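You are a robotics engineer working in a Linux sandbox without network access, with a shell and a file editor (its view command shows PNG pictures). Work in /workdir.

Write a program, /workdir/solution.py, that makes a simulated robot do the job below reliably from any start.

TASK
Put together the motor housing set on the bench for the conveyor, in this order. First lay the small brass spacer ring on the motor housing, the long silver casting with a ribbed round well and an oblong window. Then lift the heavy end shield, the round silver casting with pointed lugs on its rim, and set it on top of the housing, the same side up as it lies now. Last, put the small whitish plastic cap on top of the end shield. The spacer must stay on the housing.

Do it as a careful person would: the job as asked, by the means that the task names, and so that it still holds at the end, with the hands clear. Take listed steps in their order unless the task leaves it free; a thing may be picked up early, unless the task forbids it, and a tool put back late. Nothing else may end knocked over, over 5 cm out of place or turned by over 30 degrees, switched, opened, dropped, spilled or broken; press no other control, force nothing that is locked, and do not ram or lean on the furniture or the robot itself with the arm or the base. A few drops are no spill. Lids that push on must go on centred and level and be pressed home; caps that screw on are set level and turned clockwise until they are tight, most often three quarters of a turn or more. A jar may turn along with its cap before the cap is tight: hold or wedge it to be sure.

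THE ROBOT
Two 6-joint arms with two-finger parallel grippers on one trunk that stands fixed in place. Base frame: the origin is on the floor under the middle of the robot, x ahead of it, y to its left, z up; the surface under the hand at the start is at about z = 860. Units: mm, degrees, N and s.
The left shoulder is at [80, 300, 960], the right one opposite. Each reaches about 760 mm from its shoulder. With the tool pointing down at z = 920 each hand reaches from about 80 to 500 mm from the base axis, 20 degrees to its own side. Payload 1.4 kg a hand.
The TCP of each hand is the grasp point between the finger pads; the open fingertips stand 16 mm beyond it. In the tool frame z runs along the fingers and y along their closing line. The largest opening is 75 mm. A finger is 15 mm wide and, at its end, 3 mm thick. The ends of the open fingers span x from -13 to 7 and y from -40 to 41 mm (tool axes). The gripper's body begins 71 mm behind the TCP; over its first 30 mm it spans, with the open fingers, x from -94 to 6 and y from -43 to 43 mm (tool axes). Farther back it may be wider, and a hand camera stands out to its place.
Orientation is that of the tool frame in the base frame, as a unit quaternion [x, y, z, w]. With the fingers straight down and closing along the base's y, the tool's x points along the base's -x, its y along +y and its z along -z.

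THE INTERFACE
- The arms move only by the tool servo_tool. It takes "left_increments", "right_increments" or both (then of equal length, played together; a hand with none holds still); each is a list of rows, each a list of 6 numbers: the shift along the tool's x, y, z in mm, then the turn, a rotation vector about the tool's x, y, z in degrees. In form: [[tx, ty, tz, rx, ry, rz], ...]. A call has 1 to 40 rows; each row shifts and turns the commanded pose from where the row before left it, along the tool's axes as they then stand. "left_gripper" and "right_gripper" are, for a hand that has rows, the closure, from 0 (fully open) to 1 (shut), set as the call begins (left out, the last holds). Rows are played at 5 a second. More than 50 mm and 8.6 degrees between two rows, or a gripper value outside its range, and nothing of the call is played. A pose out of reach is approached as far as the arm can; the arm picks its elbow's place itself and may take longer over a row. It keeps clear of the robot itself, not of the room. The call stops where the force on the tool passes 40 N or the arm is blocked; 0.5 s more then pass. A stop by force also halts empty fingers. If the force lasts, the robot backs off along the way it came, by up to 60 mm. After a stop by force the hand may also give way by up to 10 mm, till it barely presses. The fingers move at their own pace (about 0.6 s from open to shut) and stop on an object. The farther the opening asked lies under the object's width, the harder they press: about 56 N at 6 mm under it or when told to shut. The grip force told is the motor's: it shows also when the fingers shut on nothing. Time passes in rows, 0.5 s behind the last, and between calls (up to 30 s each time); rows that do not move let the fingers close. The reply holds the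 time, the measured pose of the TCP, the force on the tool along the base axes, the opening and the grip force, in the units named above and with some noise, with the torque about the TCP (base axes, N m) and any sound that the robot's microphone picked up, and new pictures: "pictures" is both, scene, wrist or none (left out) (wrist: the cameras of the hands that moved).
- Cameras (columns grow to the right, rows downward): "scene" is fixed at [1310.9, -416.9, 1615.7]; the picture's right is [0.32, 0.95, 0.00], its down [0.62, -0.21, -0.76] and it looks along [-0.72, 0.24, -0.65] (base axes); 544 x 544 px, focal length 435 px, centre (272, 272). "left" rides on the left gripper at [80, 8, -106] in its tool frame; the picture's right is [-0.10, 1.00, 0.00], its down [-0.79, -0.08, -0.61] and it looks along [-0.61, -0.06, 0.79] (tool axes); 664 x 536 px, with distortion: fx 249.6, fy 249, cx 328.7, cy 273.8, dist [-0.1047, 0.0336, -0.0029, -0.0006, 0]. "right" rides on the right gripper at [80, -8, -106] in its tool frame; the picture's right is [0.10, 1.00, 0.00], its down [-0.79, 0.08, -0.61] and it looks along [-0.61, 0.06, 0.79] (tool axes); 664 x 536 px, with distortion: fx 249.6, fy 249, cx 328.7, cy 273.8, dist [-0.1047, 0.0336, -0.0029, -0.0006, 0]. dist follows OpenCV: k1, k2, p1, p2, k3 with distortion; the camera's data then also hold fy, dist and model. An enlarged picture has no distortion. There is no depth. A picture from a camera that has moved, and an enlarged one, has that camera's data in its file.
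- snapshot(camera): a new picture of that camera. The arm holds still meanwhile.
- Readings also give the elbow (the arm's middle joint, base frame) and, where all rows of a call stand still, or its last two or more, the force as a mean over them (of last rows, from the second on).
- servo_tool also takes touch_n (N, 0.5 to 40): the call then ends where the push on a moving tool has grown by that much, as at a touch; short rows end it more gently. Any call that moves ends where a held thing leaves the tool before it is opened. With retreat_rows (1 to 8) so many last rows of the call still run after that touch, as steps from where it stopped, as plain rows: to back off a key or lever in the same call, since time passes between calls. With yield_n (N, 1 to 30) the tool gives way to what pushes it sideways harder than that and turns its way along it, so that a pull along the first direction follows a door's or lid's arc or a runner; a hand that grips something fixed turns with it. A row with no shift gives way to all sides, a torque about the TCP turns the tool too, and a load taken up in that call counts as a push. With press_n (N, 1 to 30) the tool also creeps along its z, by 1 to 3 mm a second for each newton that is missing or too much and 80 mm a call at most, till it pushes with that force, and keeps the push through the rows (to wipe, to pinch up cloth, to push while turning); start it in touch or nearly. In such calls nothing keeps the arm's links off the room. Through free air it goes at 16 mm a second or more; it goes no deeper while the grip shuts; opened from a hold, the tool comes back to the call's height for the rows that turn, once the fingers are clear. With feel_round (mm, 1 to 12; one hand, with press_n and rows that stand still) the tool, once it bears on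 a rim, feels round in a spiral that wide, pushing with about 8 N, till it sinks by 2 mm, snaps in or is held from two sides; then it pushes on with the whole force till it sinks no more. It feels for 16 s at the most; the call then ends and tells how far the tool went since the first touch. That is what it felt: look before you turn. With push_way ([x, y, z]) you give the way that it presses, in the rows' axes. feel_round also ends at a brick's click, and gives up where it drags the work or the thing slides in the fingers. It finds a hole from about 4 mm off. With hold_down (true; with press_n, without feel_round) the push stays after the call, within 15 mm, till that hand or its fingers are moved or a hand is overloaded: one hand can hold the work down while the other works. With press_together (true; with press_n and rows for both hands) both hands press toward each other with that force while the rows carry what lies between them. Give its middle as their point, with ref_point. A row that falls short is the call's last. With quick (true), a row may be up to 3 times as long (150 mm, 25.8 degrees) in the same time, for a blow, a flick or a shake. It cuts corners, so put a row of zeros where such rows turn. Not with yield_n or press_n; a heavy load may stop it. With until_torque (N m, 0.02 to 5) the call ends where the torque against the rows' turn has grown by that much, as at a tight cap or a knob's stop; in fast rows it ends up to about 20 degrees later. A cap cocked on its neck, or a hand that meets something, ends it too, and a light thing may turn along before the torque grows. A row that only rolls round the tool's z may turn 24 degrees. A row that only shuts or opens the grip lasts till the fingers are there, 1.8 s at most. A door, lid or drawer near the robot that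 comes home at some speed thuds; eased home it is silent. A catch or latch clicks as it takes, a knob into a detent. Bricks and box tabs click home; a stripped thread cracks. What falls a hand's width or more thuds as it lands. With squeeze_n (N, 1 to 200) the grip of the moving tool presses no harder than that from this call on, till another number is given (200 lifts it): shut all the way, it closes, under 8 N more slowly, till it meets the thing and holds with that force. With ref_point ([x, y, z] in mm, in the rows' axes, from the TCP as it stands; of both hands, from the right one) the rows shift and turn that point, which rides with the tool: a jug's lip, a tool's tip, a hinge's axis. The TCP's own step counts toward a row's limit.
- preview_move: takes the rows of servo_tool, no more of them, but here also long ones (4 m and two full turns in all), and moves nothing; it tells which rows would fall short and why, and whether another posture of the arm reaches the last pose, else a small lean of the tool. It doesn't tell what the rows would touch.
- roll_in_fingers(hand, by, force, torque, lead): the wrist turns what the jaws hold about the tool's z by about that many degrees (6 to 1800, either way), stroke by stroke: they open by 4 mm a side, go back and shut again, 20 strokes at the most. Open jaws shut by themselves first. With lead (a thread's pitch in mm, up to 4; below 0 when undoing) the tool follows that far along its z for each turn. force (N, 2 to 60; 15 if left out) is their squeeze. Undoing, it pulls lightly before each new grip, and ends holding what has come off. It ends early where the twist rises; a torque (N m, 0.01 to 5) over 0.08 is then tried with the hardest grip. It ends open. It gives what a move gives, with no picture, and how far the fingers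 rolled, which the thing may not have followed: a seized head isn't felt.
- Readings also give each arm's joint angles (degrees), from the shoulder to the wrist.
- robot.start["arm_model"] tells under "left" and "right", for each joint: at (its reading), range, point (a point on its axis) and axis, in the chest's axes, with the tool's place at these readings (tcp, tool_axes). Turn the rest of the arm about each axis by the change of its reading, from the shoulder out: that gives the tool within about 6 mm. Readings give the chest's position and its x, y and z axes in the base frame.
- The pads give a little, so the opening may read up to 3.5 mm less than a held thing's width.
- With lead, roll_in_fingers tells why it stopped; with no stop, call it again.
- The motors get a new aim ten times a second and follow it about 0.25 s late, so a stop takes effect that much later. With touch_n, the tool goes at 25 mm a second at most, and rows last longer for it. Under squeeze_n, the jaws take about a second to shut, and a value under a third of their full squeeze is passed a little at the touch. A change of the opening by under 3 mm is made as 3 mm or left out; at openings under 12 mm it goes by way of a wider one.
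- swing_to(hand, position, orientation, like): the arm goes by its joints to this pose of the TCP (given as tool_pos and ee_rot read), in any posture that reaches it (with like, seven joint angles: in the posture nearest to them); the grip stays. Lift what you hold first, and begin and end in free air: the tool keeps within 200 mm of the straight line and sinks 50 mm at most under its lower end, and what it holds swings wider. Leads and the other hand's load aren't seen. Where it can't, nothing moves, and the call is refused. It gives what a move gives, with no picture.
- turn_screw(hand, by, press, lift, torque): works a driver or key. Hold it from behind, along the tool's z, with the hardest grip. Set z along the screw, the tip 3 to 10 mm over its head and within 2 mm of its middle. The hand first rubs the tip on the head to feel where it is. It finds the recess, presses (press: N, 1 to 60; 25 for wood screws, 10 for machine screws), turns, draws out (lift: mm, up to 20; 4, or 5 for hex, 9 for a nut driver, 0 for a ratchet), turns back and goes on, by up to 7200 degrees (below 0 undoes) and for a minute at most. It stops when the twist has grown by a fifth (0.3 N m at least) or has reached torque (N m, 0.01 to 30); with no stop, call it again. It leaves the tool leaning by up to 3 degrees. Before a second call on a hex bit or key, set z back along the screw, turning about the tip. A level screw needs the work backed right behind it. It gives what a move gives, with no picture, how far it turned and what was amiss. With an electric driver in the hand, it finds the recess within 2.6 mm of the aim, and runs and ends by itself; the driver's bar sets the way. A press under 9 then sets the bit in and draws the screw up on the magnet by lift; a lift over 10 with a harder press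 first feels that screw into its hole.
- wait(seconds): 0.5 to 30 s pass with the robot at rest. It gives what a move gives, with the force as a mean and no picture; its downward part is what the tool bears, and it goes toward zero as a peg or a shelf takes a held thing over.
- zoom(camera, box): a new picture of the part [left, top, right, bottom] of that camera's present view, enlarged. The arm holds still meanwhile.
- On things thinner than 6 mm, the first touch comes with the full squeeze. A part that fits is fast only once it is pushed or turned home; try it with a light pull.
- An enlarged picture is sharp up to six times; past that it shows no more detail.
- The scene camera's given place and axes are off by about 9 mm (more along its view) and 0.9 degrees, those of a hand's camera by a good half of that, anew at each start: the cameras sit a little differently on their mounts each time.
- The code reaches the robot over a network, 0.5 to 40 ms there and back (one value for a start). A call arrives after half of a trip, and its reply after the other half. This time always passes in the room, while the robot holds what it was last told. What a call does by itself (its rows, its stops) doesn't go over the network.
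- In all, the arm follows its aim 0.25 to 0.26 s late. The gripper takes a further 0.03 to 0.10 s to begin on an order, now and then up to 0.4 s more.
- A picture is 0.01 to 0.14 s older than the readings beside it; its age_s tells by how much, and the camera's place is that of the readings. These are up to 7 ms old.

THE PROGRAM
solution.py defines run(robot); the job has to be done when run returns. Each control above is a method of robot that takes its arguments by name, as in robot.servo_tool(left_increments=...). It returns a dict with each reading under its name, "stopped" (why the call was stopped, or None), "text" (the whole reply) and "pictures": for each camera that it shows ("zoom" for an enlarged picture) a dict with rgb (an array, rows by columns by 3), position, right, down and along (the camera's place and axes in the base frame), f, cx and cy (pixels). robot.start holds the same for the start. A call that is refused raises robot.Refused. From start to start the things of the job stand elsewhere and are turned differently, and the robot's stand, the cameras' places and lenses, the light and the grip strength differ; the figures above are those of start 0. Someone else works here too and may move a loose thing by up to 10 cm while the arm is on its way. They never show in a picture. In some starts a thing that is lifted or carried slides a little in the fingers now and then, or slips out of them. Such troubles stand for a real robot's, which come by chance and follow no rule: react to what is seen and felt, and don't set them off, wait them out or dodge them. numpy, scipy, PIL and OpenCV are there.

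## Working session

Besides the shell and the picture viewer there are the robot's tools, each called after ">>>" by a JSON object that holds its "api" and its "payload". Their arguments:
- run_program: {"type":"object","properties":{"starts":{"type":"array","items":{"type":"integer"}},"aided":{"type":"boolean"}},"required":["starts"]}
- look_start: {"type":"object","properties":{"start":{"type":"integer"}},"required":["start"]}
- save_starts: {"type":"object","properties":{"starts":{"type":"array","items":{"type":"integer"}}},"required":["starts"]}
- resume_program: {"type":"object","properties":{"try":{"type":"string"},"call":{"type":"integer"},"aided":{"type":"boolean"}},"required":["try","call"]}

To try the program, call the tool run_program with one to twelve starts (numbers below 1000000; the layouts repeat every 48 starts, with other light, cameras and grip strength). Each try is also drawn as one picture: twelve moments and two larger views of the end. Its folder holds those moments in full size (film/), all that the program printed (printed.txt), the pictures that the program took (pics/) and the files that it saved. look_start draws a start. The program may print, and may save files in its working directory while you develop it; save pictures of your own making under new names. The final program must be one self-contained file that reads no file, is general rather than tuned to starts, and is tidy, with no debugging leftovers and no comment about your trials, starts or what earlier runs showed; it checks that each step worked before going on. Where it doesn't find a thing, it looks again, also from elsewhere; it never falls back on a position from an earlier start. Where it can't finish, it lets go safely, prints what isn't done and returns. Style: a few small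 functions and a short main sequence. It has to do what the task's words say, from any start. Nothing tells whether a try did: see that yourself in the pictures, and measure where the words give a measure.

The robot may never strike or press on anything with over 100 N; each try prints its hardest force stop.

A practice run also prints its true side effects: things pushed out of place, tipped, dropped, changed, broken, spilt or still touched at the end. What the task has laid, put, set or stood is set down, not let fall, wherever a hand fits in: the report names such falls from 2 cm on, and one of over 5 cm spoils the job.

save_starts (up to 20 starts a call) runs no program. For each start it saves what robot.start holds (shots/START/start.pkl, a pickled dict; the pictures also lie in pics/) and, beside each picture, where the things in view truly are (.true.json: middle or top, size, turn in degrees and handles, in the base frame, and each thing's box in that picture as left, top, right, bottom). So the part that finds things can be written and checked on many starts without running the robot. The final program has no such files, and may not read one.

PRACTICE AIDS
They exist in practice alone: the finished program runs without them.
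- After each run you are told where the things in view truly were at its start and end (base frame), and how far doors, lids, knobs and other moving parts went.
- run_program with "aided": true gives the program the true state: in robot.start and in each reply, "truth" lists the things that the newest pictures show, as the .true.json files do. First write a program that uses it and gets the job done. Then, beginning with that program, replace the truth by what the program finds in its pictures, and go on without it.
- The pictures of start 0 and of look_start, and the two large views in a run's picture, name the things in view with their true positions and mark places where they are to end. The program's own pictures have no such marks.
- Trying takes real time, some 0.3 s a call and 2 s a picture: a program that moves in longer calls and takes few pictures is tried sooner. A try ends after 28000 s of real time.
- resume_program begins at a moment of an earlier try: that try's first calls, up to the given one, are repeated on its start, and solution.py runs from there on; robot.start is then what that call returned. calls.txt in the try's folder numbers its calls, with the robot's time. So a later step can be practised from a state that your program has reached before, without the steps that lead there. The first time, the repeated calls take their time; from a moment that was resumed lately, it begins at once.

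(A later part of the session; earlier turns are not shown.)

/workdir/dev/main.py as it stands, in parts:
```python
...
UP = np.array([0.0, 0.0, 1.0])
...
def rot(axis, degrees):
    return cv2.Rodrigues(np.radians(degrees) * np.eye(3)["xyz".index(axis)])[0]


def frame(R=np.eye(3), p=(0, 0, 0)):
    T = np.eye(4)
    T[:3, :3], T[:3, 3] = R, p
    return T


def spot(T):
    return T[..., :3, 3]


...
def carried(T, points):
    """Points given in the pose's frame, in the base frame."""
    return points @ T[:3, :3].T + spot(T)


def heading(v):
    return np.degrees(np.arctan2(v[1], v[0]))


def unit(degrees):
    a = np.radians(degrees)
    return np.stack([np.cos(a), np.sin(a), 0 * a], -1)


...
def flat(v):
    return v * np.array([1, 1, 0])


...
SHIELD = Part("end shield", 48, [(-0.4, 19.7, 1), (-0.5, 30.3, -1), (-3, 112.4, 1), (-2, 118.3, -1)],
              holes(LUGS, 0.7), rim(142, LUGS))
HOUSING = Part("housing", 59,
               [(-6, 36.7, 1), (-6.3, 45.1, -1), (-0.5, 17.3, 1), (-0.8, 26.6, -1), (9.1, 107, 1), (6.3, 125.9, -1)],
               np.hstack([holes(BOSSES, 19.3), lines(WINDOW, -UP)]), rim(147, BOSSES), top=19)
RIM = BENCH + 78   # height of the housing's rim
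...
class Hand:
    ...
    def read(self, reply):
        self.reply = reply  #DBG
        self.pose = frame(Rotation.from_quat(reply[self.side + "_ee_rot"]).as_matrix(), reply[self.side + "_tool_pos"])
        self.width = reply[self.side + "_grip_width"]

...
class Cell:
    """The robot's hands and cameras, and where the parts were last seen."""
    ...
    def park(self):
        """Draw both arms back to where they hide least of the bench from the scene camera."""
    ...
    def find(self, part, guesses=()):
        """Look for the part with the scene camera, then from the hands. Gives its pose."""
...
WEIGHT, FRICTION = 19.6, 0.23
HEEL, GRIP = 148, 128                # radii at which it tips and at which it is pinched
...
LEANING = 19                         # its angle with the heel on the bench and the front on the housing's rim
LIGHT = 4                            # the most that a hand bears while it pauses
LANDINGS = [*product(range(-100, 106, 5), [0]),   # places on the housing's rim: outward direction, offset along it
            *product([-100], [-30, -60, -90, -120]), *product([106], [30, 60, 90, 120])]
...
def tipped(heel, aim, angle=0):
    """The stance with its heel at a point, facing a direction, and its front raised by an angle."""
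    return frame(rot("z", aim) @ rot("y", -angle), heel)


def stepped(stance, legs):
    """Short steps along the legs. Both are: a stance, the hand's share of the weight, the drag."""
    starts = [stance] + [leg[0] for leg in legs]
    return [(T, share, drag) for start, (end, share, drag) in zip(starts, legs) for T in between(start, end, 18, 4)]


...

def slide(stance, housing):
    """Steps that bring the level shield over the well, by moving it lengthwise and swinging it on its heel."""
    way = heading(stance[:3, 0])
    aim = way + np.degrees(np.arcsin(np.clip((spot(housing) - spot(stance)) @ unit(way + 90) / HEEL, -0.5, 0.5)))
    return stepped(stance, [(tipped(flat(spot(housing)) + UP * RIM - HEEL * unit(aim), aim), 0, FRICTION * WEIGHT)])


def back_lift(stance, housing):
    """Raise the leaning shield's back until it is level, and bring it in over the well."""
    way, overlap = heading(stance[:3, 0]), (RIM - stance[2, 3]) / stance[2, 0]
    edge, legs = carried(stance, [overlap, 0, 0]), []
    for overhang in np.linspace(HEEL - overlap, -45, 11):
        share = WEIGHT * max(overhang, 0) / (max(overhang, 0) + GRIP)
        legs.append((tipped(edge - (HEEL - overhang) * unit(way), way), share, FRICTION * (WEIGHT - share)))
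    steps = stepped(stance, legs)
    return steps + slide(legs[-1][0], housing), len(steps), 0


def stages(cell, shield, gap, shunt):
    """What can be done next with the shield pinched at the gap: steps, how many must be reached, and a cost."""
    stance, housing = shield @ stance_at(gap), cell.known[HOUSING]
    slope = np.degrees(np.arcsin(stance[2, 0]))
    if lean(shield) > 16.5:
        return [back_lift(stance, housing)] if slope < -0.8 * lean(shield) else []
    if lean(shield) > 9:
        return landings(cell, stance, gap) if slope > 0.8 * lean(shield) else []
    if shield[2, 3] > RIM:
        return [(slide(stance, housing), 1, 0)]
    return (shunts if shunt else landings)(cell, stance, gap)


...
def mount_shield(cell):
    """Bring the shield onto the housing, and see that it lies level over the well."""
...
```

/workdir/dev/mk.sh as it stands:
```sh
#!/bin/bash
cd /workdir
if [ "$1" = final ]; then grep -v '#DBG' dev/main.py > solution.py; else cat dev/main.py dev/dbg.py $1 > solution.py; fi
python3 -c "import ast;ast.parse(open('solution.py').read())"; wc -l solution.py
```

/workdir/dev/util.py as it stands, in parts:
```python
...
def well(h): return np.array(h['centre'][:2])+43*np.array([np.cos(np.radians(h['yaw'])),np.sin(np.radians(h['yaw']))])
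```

```bash
cd /workdir && python3 - <<'EOF'
s=open('dev/main.py').read()
old=s[s.index('def slide('):s.index('def stages(')]
new='''def slide(stance, housing):
    """Steps that bring the level shield over the well, by moving it lengthwise and swinging it on its heel.

    The hand bears down when it pushes and lifts when it pulls, which keeps the leading edge from digging in."""
    way, ahead = heading(stance[:3, 0]), flat(spot(housing) - spot(stance))
    aim = way + np.degrees(np.arcsin(np.clip(ahead @ unit(way + 90) / HEEL, -0.5, 0.5)))
    share = np.clip((ahead @ unit(way) - HEEL) / 5, -PRESS, PRESS / 2)
    end = tipped(flat(spot(housing)) + UP * RIM - HEEL * unit(aim), aim)
    return stepped(stance, [(end, share, FRICTION * (WEIGHT - share))])


def back_lift(stance, housing):
    """Raise the leaning shield's back until it is level, and bring it in over the well."""
    way, overlap = heading(stance[:3, 0]), (RIM - stance[2, 3]) / stance[2, 0]
    edge, legs = carried(stance, [overlap, 0, 0]), []
    for overhang in np.linspace(HEEL - overlap, -45, 11):
        share = WEIGHT * max(overhang, 0) / (max(overhang, 0) + GRIP) + PRESS * min(overhang, 0) / 45
        legs.append((tipped(edge - (HEEL - overhang) * unit(way), way), share, FRICTION * (WEIGHT - share)))
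    steps = stepped(stance, legs)
    return steps + slide(legs[-1][0], housing), len(steps), 0


'''
s=s.replace(old,new)
s=s.replace("LIGHT = 4                            # the most that a hand bears while it pauses\n","LIGHT, PRESS = 4, 4                  # the most that a hand bears while it pauses, and that it bears down\n")
open('dev/main.py','w').write(s)
EOF
cat > dev/e16.py <<'EOF'
SET={'116':([-24.2,-1.3,-6.6],[637.2,33.7],-178.6,[573.6,-211.5]),'79':([-0.2,10.2,-16.2],[589.1,-84.7],-175,[564,-341])}
def resumed(robot):
    robot.start['pictures']={c: robot.snapshot(camera=c)['pictures'][c] for c in ('scene','left','right')}
    cell=Cell(robot); cell.edge=290
    return cell
def run(robot):
    corr,h,yaw,s=SET[KEY]
    cell=resumed(robot); cell.correction=np.array(corr); cell.known[HOUSING]=frame(rot('z',yaw),[*h,919])
    cell.known[SHIELD]=frame(rot('z',heading(np.subtract(h,s)))@rot('y',-19),[*s,953])
    cell.find(SHIELD,[cell.known[SHIELD]])
    mount_shield(cell); cell.park()
EOF
(cat dev/e16.py; echo "KEY='116'; PRESS=0.001") > dev/e.tmp; dev/mk.sh dev/e.tmp
```

```text
1040 solution.py
```

>>> {"api": "resume_program", "payload": {"try": "050_start116", "call": 115, "aided": true}}

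```text
start 116: the program ran to its end; ended at 236 s after 62 calls; force stops 0; side effects: none; picture: runs/051_start116/film.png
truly, at the start (base frame, mm): twelve millimetre brass spacer middle [500.0, 385.0, 866.0], turned -103.0 degrees; motor housing middle [687.0, 29.0, 899.0], turned -178.0 degrees; end shield middle [563.0, -404.0, 884.0], turned -180.0 degrees; blanking cap middle [599.0, 230.0, 870.0], turned -124.0 degrees; kitchen scale middle [690.0, 600.0, 869.0], turned -90.0 degrees
truly, at the end (base frame, mm): twelve millimetre brass spacer middle [639.0, 33.0, 923.0], turned -131.0 degrees; motor housing middle [687.0, 29.0, 899.0], turned -178.0 degrees; end shield middle [644.0, 17.0, 962.0], turned -171.0 degrees; blanking cap middle [599.0, 230.0, 870.0], turned -124.0 degrees
truly, parts that move: heater start button slides from 0 (shut) to 4 (open) mm: -0 at the start, -0 to -0 on the way, -0 at the end; line switch turns from -45 (shut) to 45 (open) degrees: 0 at the start, 0 to 0 on the way, 0 at the end; end zone switch turns from -45 (shut) to 45 (open) degrees: 0 at the start, 0 to 0 on the way, 0 at the end; index button slides from 0 (shut) to 4 (open) mm: -0 at the start, -0 to -0 on the way, -0 at the end; mains switch turns from -45 (shut) to 45 (open) degrees: 45 at the start, 45 to 45 on the way, 45 at the end; gauge plunger slides from 0 (shut) to 35 (open) mm: -0 at the start, -0 to -0 on the way, -0 at the end; emergency stop slides from 0 (shut) to 8 (open) mm: 0 at the start, 0 to 0 on the way, 0 at the end; press button slides from 0 (shut) to 4 (open) mm: -0 at the start, -0 to -0 on the way, -0 at the end
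```

```bash
cd /workdir; wc -l dev/main.py; sed -n 1,330p dev/main.py
```

```text
1006 dev/main.py
"""Assemble the motor housing set: spacer on the housing, end shield on the housing, cap on the shield.

The shield weighs more than one hand may carry and lies beyond the other hand's reach, so it is
lifted one side at a time: the front onto the housing's rim, then the back, and then it is centred.
Lengths are in mm, angles in degrees, forces in N; poses are 4 x 4 matrices in the base frame.
"""
import re
from collections import Counter
from itertools import product

import cv2
import numpy as np
from numpy.linalg import inv, norm
from scipy.linalg import null_space
from scipy.spatial import ConvexHull
from scipy.spatial.transform import Rotation

BENCH = 860.0   # height of the bench top
UP = np.array([0.0, 0.0, 1.0])


class Trouble(Exception):
    """A step did not go as planned."""


# ---------------------------------------------------------------- geometry

def rot(axis, degrees):
    return cv2.Rodrigues(np.radians(degrees) * np.eye(3)["xyz".index(axis)])[0]


def frame(R=np.eye(3), p=(0, 0, 0)):
    T = np.eye(4)
    T[:3, :3], T[:3, 3] = R, p
    return T


def spot(T):
    return T[..., :3, 3]


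def moved(T, shift):
    return frame(T[:3, :3], spot(T) + shift)


def carried(T, points):
    """Points given in the pose's frame, in the base frame."""
    return points @ T[:3, :3].T + spot(T)


def heading(v):
    return np.degrees(np.arctan2(v[1], v[0]))


def unit(degrees):
    a = np.radians(degrees)
    return np.stack([np.cos(a), np.sin(a), 0 * a], -1)


def wrap(degrees):
    return (degrees + 180) % 360 - 180


def flat(v):
    return v * np.array([1, 1, 0])


def first(items):
    return items[0]


def lean(T):
    """The angle between the pose's z axis and the vertical."""
    return np.degrees(np.arccos(min(T[2, 2], 1)))


def twist(A, B):
    """The angle between two orientations."""
    return np.degrees(Rotation.from_matrix(B[:3, :3] @ A[:3, :3].T).magnitude())


def between(A, B, mm, degrees=6):
    """Poses from A (left out) straight to B, in steps no longer than given."""
    turn, shift = Rotation.from_matrix(B[:3, :3] @ A[:3, :3].T).as_rotvec(), spot(B) - spot(A)
    n = int(max(norm(shift) / mm, np.degrees(norm(turn)) / degrees)) + 1
    return [frame(cv2.Rodrigues(turn * k / n)[0] @ A[:3, :3], spot(A) + shift * k / n) for k in range(1, n + 1)]


# ---------------------------------------------------------------- the parts

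def circles(rings, n):
    """Edge points and their normals (towards the brighter side) for rings of x, y, z, radius, polarity."""
    out = unit((np.arange(n) + 0.5) * 360 / n)
    return np.hstack([[out * radius + [x, y, z], out * polarity] for x, y, z, radius, polarity in rings])


def lines(corners, facing):
    """Edge points and normals along a chain of corners, for a camera that looks along `facing`."""
    edges = []
    for a, b in zip(corners, corners[1:]):
        points, normal = np.linspace(a, b, 17)[1::2], np.cross(facing, np.subtract(b, a))
        edges.append([points, np.tile(normal / norm(normal), (len(points), 1))])
    return np.hstack(edges)


def holes(places, z):
    """Edge points and normals of bolt holes in their bosses."""
    return circles([(x, y, z, radius, polarity) for x, y in places for radius, polarity in ((3.7, 1), (11, -1))], 8)


def rim(radius, knobs):
    """Outline points of a round casting with bosses."""
    bosses = [12 * unit(np.arange(0, 360, 30)) + [x, y, 0] for x, y in knobs]
    return np.vstack([radius * unit(np.arange(0, 360, 5)), *bosses])


class Part:
    """A part's looks and shape. Its frame lies in the middle of its hub's top, `height` over its foot.

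    Rings are round edges (z, radius, polarity), the hub's two first; marks are edges that show a casting's turn.
    A small part is pinched with `squeeze`, the fingertips `hold` over its foot."""

    def __init__(self, name, height, rings, marks=None, outline=None, top=0, layer="grey", squeeze=None, hold=None):
        self.name, self.height, self.marks, self.outline = name, height, marks, outline
        self.small, self.layer, self.squeeze, self.hold = marks is None, layer, squeeze, hold
        self.edges = circles([(0, 0, *ring) for ring in rings], 32)
        self.hub = self.edges[:, :64]
        if outline is not None:
            self.faces = ConvexHull(np.vstack([outline + UP * top, outline - UP * height])).equations

    def distance(self, pose, points):
        """How far the points stay outside the part's convex hull."""
        return (carried(inv(pose), points) @ self.faces[:, :3].T + self.faces[:, 3]).max(-1)


LUGS = [(41.7, 157.6), (122.6, 86.1), (133.7, -93.4), (-20.6, -148.9), (-133.3, -94.2), (-130, 74.6)]
BOSSES = [(-63.9, 119.6), (23.5, 133.5), (101.1, 91.1), (135.7, 9.9), (112.7, -75), (42, -128.7), (-46.6, -127.7),
          (-158.2, -103.8), (-148.6, 82.2), (-217.5, 76.8), (-222.9, -99.4)]
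WINDOW = [(-115, 87, 17), (-213, 77, 17), (-221, -102, 17), (-90, -112, 17)]
SPACER = Part("spacer", 12, [(0, 11, 1), (0, 18.3, -1)], layer="brass", squeeze=30, hold=1)
CAP = Part("cap", 20, [(0, 17.4, 1), (0, 19, -1), (-17.5, 19.3, 1), (-18.2, 22.2, -1)], squeeze=12, hold=13)
SHIELD = Part("end shield", 48, [(-0.4, 19.7, 1), (-0.5, 30.3, -1), (-3, 112.4, 1), (-2, 118.3, -1)],
              holes(LUGS, 0.7), rim(142, LUGS))
HOUSING = Part("housing", 59,
               [(-6, 36.7, 1), (-6.3, 45.1, -1), (-0.5, 17.3, 1), (-0.8, 26.6, -1), (9.1, 107, 1), (6.3, 125.9, -1)],
               np.hstack([holes(BOSSES, 19.3), lines(WINDOW, -UP)]), rim(147, BOSSES), top=19)
RIM = BENCH + 78   # height of the housing's rim


# ---------------------------------------------------------------- seeing

class View:
    """A picture with its camera's geometry."""

    def __init__(self, picture, correction):
        left, _, right = np.linalg.svd(np.array([picture["right"], picture["down"], picture["along"]], float))
        self.axes, self.place = left @ right, picture["position"] + correction
        self.focal = np.array([picture["f"], picture.get("fy", picture["f"])])
        self.centre, self.dist = np.array([picture["cx"], picture["cy"]]) - 0.5, picture.get("dist")
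        self.size = np.array(picture["rgb"].shape[1::-1])
        self.raw = picture, correction  #DBG
        rgb = cv2.GaussianBlur(picture["rgb"].astype(np.float32), (0, 0), 0.8)
        bright = rgb[rgb.min(2) >= np.quantile(rgb.min(2), 0.8)]
        red, green, blue = cv2.split(rgb / np.median((bright + 1) / (bright.mean(1, keepdims=True) + 1), axis=0))
        self.layers = {"grey": np.log((red + green + blue) / 3 + 10),
                       "brass": np.log(np.maximum(red + green - blue, 0) + 10),
                       "yellow": (red - blue) / (red + blue + 20)}

    def project(self, points):
        x, y, z = np.moveaxis(((points - self.place) @ self.axes.T).astype(np.float32), -1, 0)
        z = np.maximum(z, np.hypot(x, y) / 2.5 + 1)
        x, y = x / z, y / z
        if self.dist is not None:
            k1, k2, p1, p2, k3 = self.dist
            r2 = x * x + y * y
            k = 1 + r2 * (k1 + r2 * (k2 + r2 * k3))
            x, y = x * k + 2 * p1 * x * y + p2 * (r2 + 2 * x * x), y * k + p1 * (r2 + 2 * y * y) + 2 * p2 * x * y
        return (np.stack([x, y], -1) * self.focal + self.centre).astype(np.float32)

    def sample(self, points, layer):
        return cv2.remap(self.layers[layer], self.project(points), None, cv2.INTER_LINEAR, borderValue=np.nan)

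    def box(self, centre, radius):
        """The part of the picture that shows so much around a point."""
        pixels = self.project(centre + radius * np.vstack([unit(np.arange(0, 360, 30)), UP / 2, -UP / 2]))
        half = self.size / 2 * np.clip((np.ptp(pixels, axis=0) / self.size).max(), 1 / 6, 1)
        middle = np.clip((pixels.min(0) + pixels.max(0)) / 2, half, self.size - half)
        return [int(v) for v in (*(middle - half), *(middle + half))]

    def at_height(self, pose, z):
        """The pose slid along the line of sight to a known height."""
        sight = spot(pose) - self.place
        return moved(pose, sight * (z - pose[2, 3]) / sight[2])


def agreement(view, model, poses, width, layer="grey"):
    """How well the picture's edges follow the model's at each of the poses: 1 at best."""
    scores = []
    for batch in np.array_split(poses, len(poses) // 2000 + 1):
        turns, shifts = batch[:, :3, :3].swapaxes(1, 2), spot(batch)[:, None]
        dark, bright = (view.sample((model[0] + side * width * model[1]) @ turns + shifts, layer) for side in (-1, 1))
        votes = np.tanh(4 * (bright - dark))
        scores.append(np.nansum(votes, 1) / np.maximum(np.isfinite(votes).sum(1), 0.7 * votes.shape[1]))
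    return np.concatenate(scores)


def varied(pose, changes):
    """The pose after each of the changes: a shift and a rotation vector."""
    poses = np.tile(pose, (len(changes), 1, 1))
    poses[:, :3, :3] = Rotation.from_rotvec(changes[:, 3:], degrees=True).as_matrix() @ pose[:3, :3]
    poses[:, :3, 3] += changes[:, :3]
    return poses


def refine(view, model, pose, spread, widths, layer="grey"):
    """Cross-entropy fit; spread is the doubt in place, in distance, in tilt and in turn. Gives score and pose."""
    place, distance, tilt, turn = spread
    sight = (spot(pose) - view.place) / norm(spot(pose) - view.place)
    mean, doubt = np.zeros(6), np.diag(np.square([place, place, place, tilt, tilt, turn], dtype=float))
    doubt[:3, :3] += np.outer(sight, sight) * distance ** 2
    random = np.random.default_rng(0)
    for width in np.geomspace(*widths, 14):
        tries = random.multivariate_normal(mean, doubt, 400)
        best = tries[np.argsort(-agreement(view, model, varied(pose, tries), width, layer))[:50]]
        mean, doubt = best.mean(0), 0.3 * doubt + np.cov(best.T)
    fitted = varied(pose, mean[None])
    return agreement(view, model, fitted, widths[1], layer)[0], fitted[0]


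def peaks(view, model, poses, width, count, layer="grey"):
    """The best few of the poses that differ clearly from each other."""
    scores, ends = agreement(view, model, poses, width, layer), spot(poses) + 50 * poses[:, :3, 0]
    for _ in range(count):
        best = scores.argmax()
        scores[norm(ends - ends[best], axis=1) < 8] = -1
        yield poses[best]


def locate(view, part, guess, radius):
    """The part's pose within the radius of the guess, or None. A close guess is off mainly across the line of sight."""
    sight = spot(guess) - view.place
    step, pixel = 1.5 if part.small else 3, norm(sight) / view.focal[0]
    plane = null_space([sight]) if radius < 50 else guess[:3, :2]
    grid = np.mgrid[-radius:radius:step, -radius:radius:step].reshape(2, -1).T @ plane.T
    grid = varied(guess, np.pad(grid, ((0, 0), (0, 3))))
    starts = [*peaks(view, part.hub, grid, 0.7 * step, 5, part.layer), *peaks(view, part.edges, grid, 0.7 * step, 2)]
    spread, widths = (step, norm(sight) / 20, 3, 0), (step, max(pixel, 0.6 if part.small else 1))
    fits = [refine(view, part.edges, start, spread, widths, part.layer) for start in starts]
    fits = [fit for fit in fits if part is not SPACER or is_brass(view, fit[1])]
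    score, pose = max(fits, key=first, default=(0, guess))
    if not part.small:
        turns = varied(pose, np.outer(np.arange(360), np.r_[0, 0, 0, pose[:3, 2]]))
        model = np.hstack([part.edges, part.marks])
        starts = [*peaks(view, part.marks, turns, 2.5, 3), *peaks(view, part.marks, turns[np.r_[-10:10]], 2.5, 1)]
        score, pose = max((refine(view, model, start, (1.5, 5, 1, 1), (2.5, widths[1])) for start in starts),
                          key=lambda fit: fit[0] + 0.08 * (twist(guess, fit[1]) < 20))
    hub = agreement(view, part.hub, pose[None], widths[1], part.layer)[0]
    dbg_locate(view, part, guess, pose, score, hub, fits, radius)  #DBG
    enough = 0.31 if radius < 20 else 0.37 if hub > 0.5 or part is SPACER else 0.45
    return pose if score > enough else None


def is_brass(view, pose):
    """Whether a ring at this pose has the colour of brass."""
    body = circles([(0, 0, z, radius, 0) for z in (0, -4, -8) for radius in (13, 17)], 24)[:1]
    return np.nan_to_num(view.sample(carried(pose, body), "yellow")).mean() > 0.115


def is_bare(view, point):
    """Whether the picture shows no edge around this point of the bench."""
    patch = view.sample(point + np.moveaxis(np.mgrid[-48:49:4, -48:49:4, 0:1][..., 0], 0, -1), "grey")
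    return bool(np.abs(np.gradient(patch)).max() < 0.11)


def front_edge(views, inland):
    """The x of the bench's front edge by the more cautious reading; unseen, it may lie as far in as `inland`."""
    model, readings = lines([(0, y, 0) for y in range(-240, 241, 60)], -UP), []
    for view in views:
        poses = np.array([frame(rot("z", turn), [x, view.place[1], BENCH])
                          for x, turn in product(range(220, 450, 3), range(-7, 8))])
        scores = agreement(view, model, poses, 3)
        readings += [poses[scores.argmax(), 0, 3]] if scores.max() > 0.4 else []
    return max(readings, default=inland)


# ---------------------------------------------------------------- the arms

SHOULDER = {"left": np.array([60.0, 300, 960]), "right": np.array([60.0, -300, 960])}
OUTSET, UPPER, FORE, BEND, WRIST, PALM = 20, 264, 252.3, 13.76, 73.8, np.array([44, 0, 166.6])   # the links
LOW, HIGH = np.array([-148, -88, 14, -88, -88, -118]), np.array([148, 118, 175, 88, 88, 118])   # the joints' ends
GIVE = np.array([0.716, 0.716, 0.716, 5.73, 5.73, 5.73])   # joint deflection per N m
STICK = np.array([0.2, 0.62, 0.4, 0.35, 0.3, 0.25])        # joint lag from friction, and its growth per N of load
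STICK_PER_N = np.array([0.005, 0.028, 0.01, 0.005, 0.005, 0])
DOWN = np.diag([-1.0, 1.0, -1.0])                          # the tool's axes with the fingers straight down
TIP = np.array([7.0, 0, 16])                               # lowest corner of the fingers, in the tool frame
FINGER = np.array([(6, 7.95, -15), (6, 5.4, -1), (6, 2.85, 13.2), (6, 0.15, 14), (-4.8, 0.15, 14), (-27, 0.5, -6)])
FINGERTIPS, BODY = (np.vstack([points, np.multiply(points, [1, -1, 1])]) for points in (
    [(7, 35, 16), (6, 39, -15), (-27, 33, -6)],
    [(6, 55, -71), (-94, 45, -71), (6, 50, -110), (89, 18, -100), (50, 12, -125), (-10, 35, -166), (-10, 35, -240)]))


def forward(side, q):
    """The tool pose at these joint angles."""
    azimuth, shoulder, elbow, pitch, yaw, roll = q
    links = np.radians([shoulder, shoulder + elbow - BEND, shoulder + elbow + pitch])
    wrist = np.array([np.sin(links), 0 * links, np.cos(links)]) @ [UPPER, FORE, WRIST] + [OUTSET, 0, 0]
    R = rot("y", shoulder + elbow + pitch - 180) @ rot("x", yaw) @ DOWN @ rot("z", roll)
    return frame(rot("z", azimuth), SHOULDER[side]) @ frame(R, wrist + R @ PALM)


def joints(side, T):
    """The joint angles for a tool pose, with the elbow up."""
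    p = spot(T) - T[:3, :3] @ PALM - SHOULDER[side]
    R = rot("z", -heading(p)) @ T[:3, :3]
    yaw, slope = np.degrees(np.arcsin(np.clip(R[1, 2], -1, 1))), np.arctan2(R[0, 2], R[2, 2]) % (2 * np.pi)
    x, z = np.hypot(p[0], p[1]) - OUTSET - WRIST * np.sin(slope), p[2] - WRIST * np.cos(slope)
    bend = np.arccos(np.clip((x * x + z * z - UPPER ** 2 - FORE ** 2) / (2 * UPPER * FORE), -1, 0.99))
    shoulder = np.degrees(np.arctan2(x, z) - np.arctan2(FORE * np.sin(bend), UPPER + FORE * np.cos(bend)))
    elbow, slope = np.degrees(bend) + BEND, np.degrees(slope)
    rest = (rot("y", slope - 180) @ rot("x", yaw) @ DOWN).T @ R
    return np.array([heading(p), shoulder, elbow, slope - shoulder - elbow, yaw, heading(rest[:, 0])])


def strain(side, poses):
    """A cost that grows as the poses come near the joints' ends; infinite where they are out of reach."""
    angles = np.array([joints(side, T) for T in poses])
    spare = min((angles - LOW - [5, 5, 15, 8, 8, 8]).min(), (HIGH - 8 - angles).min())
    return np.inf if spare < 0 else max(0, 25 - spare)
```

```bash
cd /workdir; sed -n 330,680p dev/main.py
```

```text
def shortfall(side, T):
    """By how much the stretched arm falls short of the pose."""
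    return norm(spot(forward(side, joints(side, T))) - spot(T))


def levers(side, q):
    """Torque in each joint per N on the fingertips."""
    def pad(angles):
        return carried(forward(side, angles), np.array([14, 0, 8]))
    return np.array([pad(q + 0.01 * joint) - pad(q) for joint in np.eye(6)]) / np.radians(0.01) / 1000


def tool_at(tip, azimuth, tilt):
    """The tool pose with the fingers' lowest corner at a point, leaning forward by the tilt."""
    R = rot("z", azimuth) @ rot("y", -tilt) @ DOWN
    return frame(R, tip - R @ TIP)


def backed(T, height):
    """The tool pose so much higher on its slanting way in."""
    return moved(T, height * (UP + 0.7 * np.cross(UP, T[:3, 1])))


class Hand:
    """One arm. Its soft joints are led by their sag, their friction and the expected load."""

    def __init__(self, robot, side):
        self.robot, self.side = robot, side
        self.read(robot.start)
        self.command = self.pose
        self.sag, self.way, self.force, self.mount = np.zeros(6), np.zeros(6), np.zeros(3), None

    def read(self, reply):
        self.reply = reply  #DBG
        self.pose = frame(Rotation.from_quat(reply[self.side + "_ee_rot"]).as_matrix(), reply[self.side + "_tool_pos"])
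        self.width = reply[self.side + "_grip_width"]

    def bearing(self, point):
        return heading(point - SHOULDER[self.side])

    def play(self, commands, **options):
        """Send the poses as rows; False if the arm was stopped or fell short."""
        poses = [self.command]
        for command in commands:
            poses += between(poses[-1], command, 48, 8.4)
        steps = inv(poses[:-1]) @ poses[1:]
        rows = np.hstack([spot(steps), Rotation.from_matrix(steps[:, :3, :3]).as_rotvec(degrees=True)]).tolist()
        for i in range(0, len(rows), 40):
            reply = self.robot.servo_tool(**{self.side + "_increments": rows[i:i + 40]}, **options)
            self.read(reply)
            short = re.search(r"out of reach.*?row (\d+)", reply["text"])
            if reply["stopped"]:
                self.command, self.force = self.pose, np.zeros(3)
            else:
                self.command = poses[i + int(short[1]) if short else min(i + 40, len(rows))]
            if reply["stopped"] or short:
                return False
        return True

    def follow(self, path, pushes=None, learn=0.0):
        """Go through the poses with a push for each, or else giving up any push; False if stopped."""
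        q, commands = joints(self.side, self.pose), []
        for T, push in zip(path, np.linspace(self.force, 0, len(path) + 1)[1:] if pushes is None else pushes):
            last, q, self.force = q, joints(self.side, T), push
            self.way = np.clip(self.way + (q - last) / 0.15, -1, 1)
            lead = self.sag + self.way * (STICK + STICK_PER_N * norm(push)) + GIVE * (levers(self.side, q) @ push)
            commands.append(forward(self.side, np.clip(q + lead, LOW + 1, HIGH - 1)))
        done = self.play(commands)
        if done:
            self.sag = np.clip(self.sag + learn * (q - joints(self.side, self.pose)), -3, 3)
        dbg_move(self, path[-1])  #DBG
        return done

    def go(self, goal, mm=20, learn=0.0):
        return self.follow(between(self.pose, goal, mm), learn=learn)

    def hover(self, goal):
        """Go straight to a pose in free air and trim what is left."""
        sag, done = self.sag, self.go(goal, learn=0.6)
        for _ in range(3):
            if done and norm(spot(self.pose) - spot(goal)) > 2:
                done = self.go(goal, learn=0.5)
        if not done or norm(spot(self.pose) - spot(goal)) > 8:
            self.sag = sag
            raise Trouble("the arm did not get to its place")

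    def fly(self, goal):
        """Go to a far pose by the joints, drawn in and raised while the arm swings round."""
        start, end = joints(self.side, self.pose), joints(self.side, goal)
        stations = [start, end]
        if abs(end[0] - start[0]) > 25:
            stations[1:1] = [[q[0], -5, 95, 55, 0, 0] for q in (start, end)]
        path = [forward(self.side, q) for a, b in zip(stations, stations[1:])
                for q in np.linspace(a, b, int(np.abs(np.subtract(b, a)).max() / 5) + 2)[1:]]
        if self.follow(path, learn=0.6) and np.abs(self.sag).max() > 2.5:
            self.command, self.sag = forward(self.side, joints(self.side, self.pose) + self.way * STICK), np.zeros(6)
            log('RESYNC')  #DBG

    def grip(self, width, squeeze=200):
        for _ in range(3):
            done = self.play([self.command] * 8, squeeze_n=squeeze, **{self.side + "_gripper": 1 - width / 75})
            dbg_move(self, self.pose, 'grip')  #DBG
            if done:
                break

    def holds(self):
        return 25 < self.width < 66

    def relax(self):
        """Give up the push and sink with any load until something else bears it."""
        for _ in range(5):
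            before = self.pose
            self.follow([before] * 8)
            if self.pose[2, 3] > before[2, 3] - 4:
                break

    def picture(self, box=None):
        self.read(self.robot.wait(seconds=0.5))
        shot = self.robot.zoom(camera=self.side, box=box) if box else self.robot.snapshot(camera=self.side)
        mount = np.zeros(3) if self.mount is None else self.mount
        return View(shot["pictures"]["zoom" if box else self.side], self.pose[:3, :3] @ mount)

    def calibrate(self):
        """Find how far the camera sits from its given place, by the open fingers' outline."""
        finger, facing = FINGER + [0, self.width / 2, 0], np.array([-0.55, 0, 0.83])
        fingers = np.hstack([lines(finger * [1, side, 1], side * facing) for side in (1, -1)])
        score, seen = refine(self.picture([210, 170, 450, 364]), fingers, self.pose, (7, 0, 0, 0), (2.5, 0.4))
        if score > 0.55:
            self.mount = spot(inv(seen) @ self.pose)
        log('mount', self.side, self.mount, score)  #DBG

    def see(self, part, guess, radius):
        """Look for the part with this hand's camera."""
        if self.mount is None and self.width > 70:
            self.calibrate()
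        view = self.picture()
        if part.small:
            view = self.picture(view.box(spot(guess), radius + 40))
        return locate(view, part, guess, radius)

    def overlook(self, point):
        """Take a high pose from which the camera looks down on the point."""
        azimuth, reach = self.bearing(point), norm(flat(point - SHOULDER[self.side]))
        tip = flat(SHOULDER[self.side]) + unit(azimuth) * np.clip(reach - 180, 230, 420) + UP * 1090
        self.fly(tool_at(tip, azimuth, 28))


# ---------------------------------------------------------------- the bench

def places_to_look(part, guesses):
    """Poses and radii to search: the guesses, then tiles that cover all of the bench within reach."""
    radius, first_tile = (130, [400, 270]) if part.small else (200, [570, 60 if part is HOUSING else -380])
    tiles = first_tile + (2 * radius - 10) * np.array(sorted(product((0, 1), range(-3, 4)), key=norm))
    tiles = [frame(p=[x, y, BENCH + part.height]) for x, y in tiles if x < 800 and abs(y) < 750]
    return [(guess, 45) for guess in guesses] + [(tile, radius) for tile in tiles]


class Cell:
    """The robot's hands and cameras, and where the parts were last seen."""

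    def __init__(self, robot):
        self.robot, self.hands = robot, [Hand(robot, "left"), Hand(robot, "right")]
        self.correction, self.known = np.zeros(3), {}
        self.tried = Counter()   # ways in that have not led to the goal so far
        self.doubted = []        # the scene camera's finds that a hand's camera did not bear out
        pictures = robot.start["pictures"]
        self.scene, *views = (View(pictures[camera], self.correction) for camera in ("scene", "left", "right"))
        self.edge = front_edge(views, self.hands[0].pose[0, 3])

    def park(self):
        """Draw both arms back to where they hide least of the bench from the scene camera."""
        bench = [[450, -450, 900], [700, 0, 900], [450, 0, 900], [450, 450, 900]]
        sights, bulk = np.linspace(self.scene.place, bench, 40).reshape(-1, 1, 3), np.outer([0, -1, -1.6], PALM)
        for hand, outward in zip(self.hands, (1, -1)):
            rests = [tool_at(SHOULDER[hand.side] + 240 * unit(outward * azimuth) + UP * height, outward * azimuth, 40)
                     for azimuth, height in product((0, 40, 80, 120), (190, 120))]
            rest = max(rests, key=lambda T: min(170, norm(sights - carried(T, bulk), axis=2).min()))
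            if norm(spot(hand.pose) - spot(rest)) > 25:
                if hand.pose[2, 3] < 1040:
                    hand.go(backed(hand.pose, min(120, 1060 - hand.pose[2, 3])))
                hand.fly(rest)

    def let_go(self):
        """Lower whatever a hand bears until it rests, open the fingers and back off."""
        for hand in self.hands:
            if hand.width < 70:
                hand.relax()
                hand.grip(75)
                hand.go(backed(hand.pose, 45), 8)

    def see(self, part, guess, radius):
        """Look for the part with the scene camera."""
        box = self.scene.box(spot(guess) - self.correction, radius + (40 if part.small else 190))
        self.view = View(self.robot.zoom(camera="scene", box=box)["pictures"]["zoom"], self.correction)
        return locate(self.view, part, guess, radius)

    def spy(self, part, guesses=()):
        """Look for the part with the scene camera: at the guesses, then all over. Tells whether it was seen."""
        self.park()
        for guess, radius in places_to_look(part, guesses):
            pose = self.see(part, guess, radius)
            if self.stands(part, pose):
                pose = self.view.at_height(pose, self.rest_height(part, pose))
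                if all(norm(spot(pose) - spot(other)) > 25 for other in self.doubted):
                    self.known[part] = pose
                    return True
        return False

    def find(self, part, guesses=()):
        """Look for the part with the scene camera, then from the hands. Gives its pose."""
        if self.spy(part, guesses):
            return self.known[part]
        for guess, radius in places_to_look(part, guesses):
            hand = self.nearest(spot(guess))
            hand.overlook(spot(guess))
            pose = hand.see(part, guess, radius)
            self.park()
            if self.stands(part, pose):
                self.known[part] = moved(pose, UP * (self.rest_height(part, pose) - pose[2, 3]))
                return self.known[part]
        raise Trouble(f"the {part.name} was not found")

    def stands(self, part, pose):
        """Whether the part was seen, and at a height at which it can rest."""
        return pose is not None and abs(pose[2, 3] - self.rest_height(part, pose)) < 50

    def rest_height(self, part, pose):
        """The height that the part's frame must have, by what it stands on."""
        if part is SHIELD and lean(pose) > 9:
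            return BENCH + HEEL * np.sin(np.radians(lean(pose))) + SHIELD.height * pose[2, 2]
        if part is SHIELD:
            return (RIM if pose[2, 3] > RIM + 10 else BENCH) + SHIELD.height
        base = None if part is HOUSING else self.base_under(spot(pose))
        return (BENCH if base is None else self.known[base][2, 3]) + part.height

    def base_under(self, point):
        return next((base for base in (SHIELD, HOUSING) if norm(flat(point - spot(self.known[base]))) < 140), None)

    def nearest(self, point):
        return min(self.hands, key=lambda hand: norm(point - SHOULDER[hand.side]))

    def survey(self):
        """Find the castings, and tie the scene camera to the arms by a hand's look at the housing."""
        housing = self.find(HOUSING)
        hand = self.nearest(spot(housing))
        hand.overlook(spot(housing))
        near = hand.see(HOUSING, housing, 100)
        self.park()
        far = self.see(HOUSING, housing, 100)
        if near is not None and far is not None:
            self.known[HOUSING] = frame(far[:3, :3], flat(spot(near)) + UP * housing[2, 3])
            self.correction = spot(self.known[HOUSING]) - spot(far)
        log('correction', self.correction)  #DBG
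        self.find(SHIELD)
        self.spy(CAP)


def crowding(known, poses, touched=None):
    """A cost that grows as the hand comes near the bench or a casting; the fingers may enter the touched one."""
    body, fingers = (np.vstack([carried(T, points) for T in poses]) for points in (BODY, FINGERTIPS))
    room = body[:, 2].min() - BENCH
    for base in (HOUSING, SHIELD):
        points = body if base is touched else np.vstack([body, fingers])
        room = min(room, base.distance(known[base], points).min())
    return max(0, 25 - room) + 8 * max(0, 3 - room)


def close_in(hand, part, pose, goal_for):
    """Bring the hand just over a goal that depends on the part's pose, looking on the way. Gives the goal."""
    goal, seen = goal_for(pose), pose
    for height, radius in ((85, 48), (40, 15)):
        hand.hover(backed(goal, height))
        seen = hand.see(part, seen, radius)
        if seen is None or twist(seen, pose) > 20:
            raise Trouble(f"the {part.name} is not where it was")
        play = Rotation.from_matrix(pose[:3, :3] @ seen[:3, :3].T).as_rotvec(degrees=True)   # of the wrist, unread
        old = goal  #DBG
        goal = goal_for(seen)
        goal = moved(goal, np.cross(np.radians(play.clip(-6, 6)), spot(goal) - spot(hand.pose)))
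        log('CLOSE', part.name, height, 'play', play, 'shift', spot(goal) - spot(old), 'corr', spot(goal) - spot(goal_for(seen)))  #DBG
    hand.hover(backed(goal, 28))
    return goal


# ---------------------------------------------------------------- the small parts

def holding(part, foot, azimuth, tilt):
    """The tool pose that holds the part while it stands on the point; slanting fingers reach past its middle."""
    return tool_at(foot + UP * part.hold + unit(azimuth) * max(tilt - 40, 0) / 4, azimuth, tilt)


def ways_in(cell, hand, part, foot):
    """For each tilt, the cost and azimuth of the best way in to the part standing on the point.

    The point may turn out to be nearer or farther, so the end of the arm's reach is costly rather than forbidden."""
    touched, bearing = cell.base_under(foot), round(hand.bearing(foot), -1)
    margin = (25 + 15 * cell.tried[hand, touched]) * unit(bearing)

    def way(tilt, azimuth):
        poses = [backed(holding(part, foot, azimuth, tilt), height) for height in (0, 30, 60, 95)]
        cost = strain(hand.side, [moved(T, -15 * unit(bearing)) for T in poses])
        if cost < np.inf:
            cost += 2 * shortfall(hand.side, moved(poses[0], margin)) + crowding(cell.known, poses, touched)
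        return cost + abs(azimuth - bearing) / 6 + tilt / 5 + 5 * cell.tried[hand, part, azimuth], azimuth
    return {tilt: min(way(tilt, bearing + turn) for turn in (0, -10, 10, -20, 20, -40, 40, -60, 60))
            for tilt in range(24, 57, 4)}


def plan_carry(cell, part, start, end):
    """Cost, hand, tilt and the two azimuths of the best way to bring the part from one point to another."""
    plans = []
    for hand in cell.hands:
        picks, places = (ways_in(cell, hand, part, foot) for foot in (start, end))
        plans += [(picks[tilt][0] + places[tilt][0], hand, tilt, picks[tilt][1], places[tilt][1]) for tilt in picks]
    return min(plans, key=first)


def stopover(cell, part, start, end):
    """Cost and place of the best bare spot on the bench at which one hand can pass the part to the other."""
    grid = np.array(list(product(range(300, 701, 30), range(-240, 301, 30), [BENCH])))
    room = HOUSING.distance(cell.known[HOUSING], grid)
    grid = grid[(grid[:, 0] > cell.edge + 65) & (room > 45) & (room < 160)]
    grid = grid[np.max([norm(flat(grid - shoulder), axis=1) for shoulder in SHOULDER.values()], axis=0) < 690]
    if not len(grid):
        return np.inf, None
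    hand = cell.nearest(start)
    hand.overlook(grid.mean(0))
    view = hand.picture()
    cell.park()
    return min(((plan_carry(cell, part, start, place)[0] + plan_carry(cell, part, place, end)[0], place)
                for place in grid if is_bare(view, place)), key=first, default=(np.inf, None))


def carry(cell, hand, goal):
    """Bring what the hand holds to a pose in free air, by a low way clear of the castings and of the bench's edge."""
    def cost(via):
        path = between(start, via, 30) + between(via, goal, 30)
        x, _, z = spot(np.array(path)).T
        overhang = np.maximum(inland - x, 0).sum() / 10 + 3 * max(min(start[0, 3], inland) - x.min(), 0)
        return strain(hand.side, [via]) + len(path) + z.mean() / 5 + overhang + 3 * crowding(cell.known, path[1:])

    start, inland = hand.pose, cell.edge + 100
    line = [start, *between(start, goal, norm(spot(goal) - spot(start)) / 3.5, 180)[:2]]
    via = min((moved(T, [x, y, height - T[2, 3]]) for T in line for x, y in product((-100, -50, 0, 50), (-50, 0, 50))
               for height in (start[2, 3] + 20, RIM + 20, RIM + 55, RIM + 100)), key=cost)
    log('VIA', spot(start), spot(via), spot(goal), cost(via))  #DBG
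    if not (hand.go(via, learn=0.3) and hand.go(goal, learn=0.6) and hand.holds()):
        raise Trouble("the part did not stay in the hand")
```

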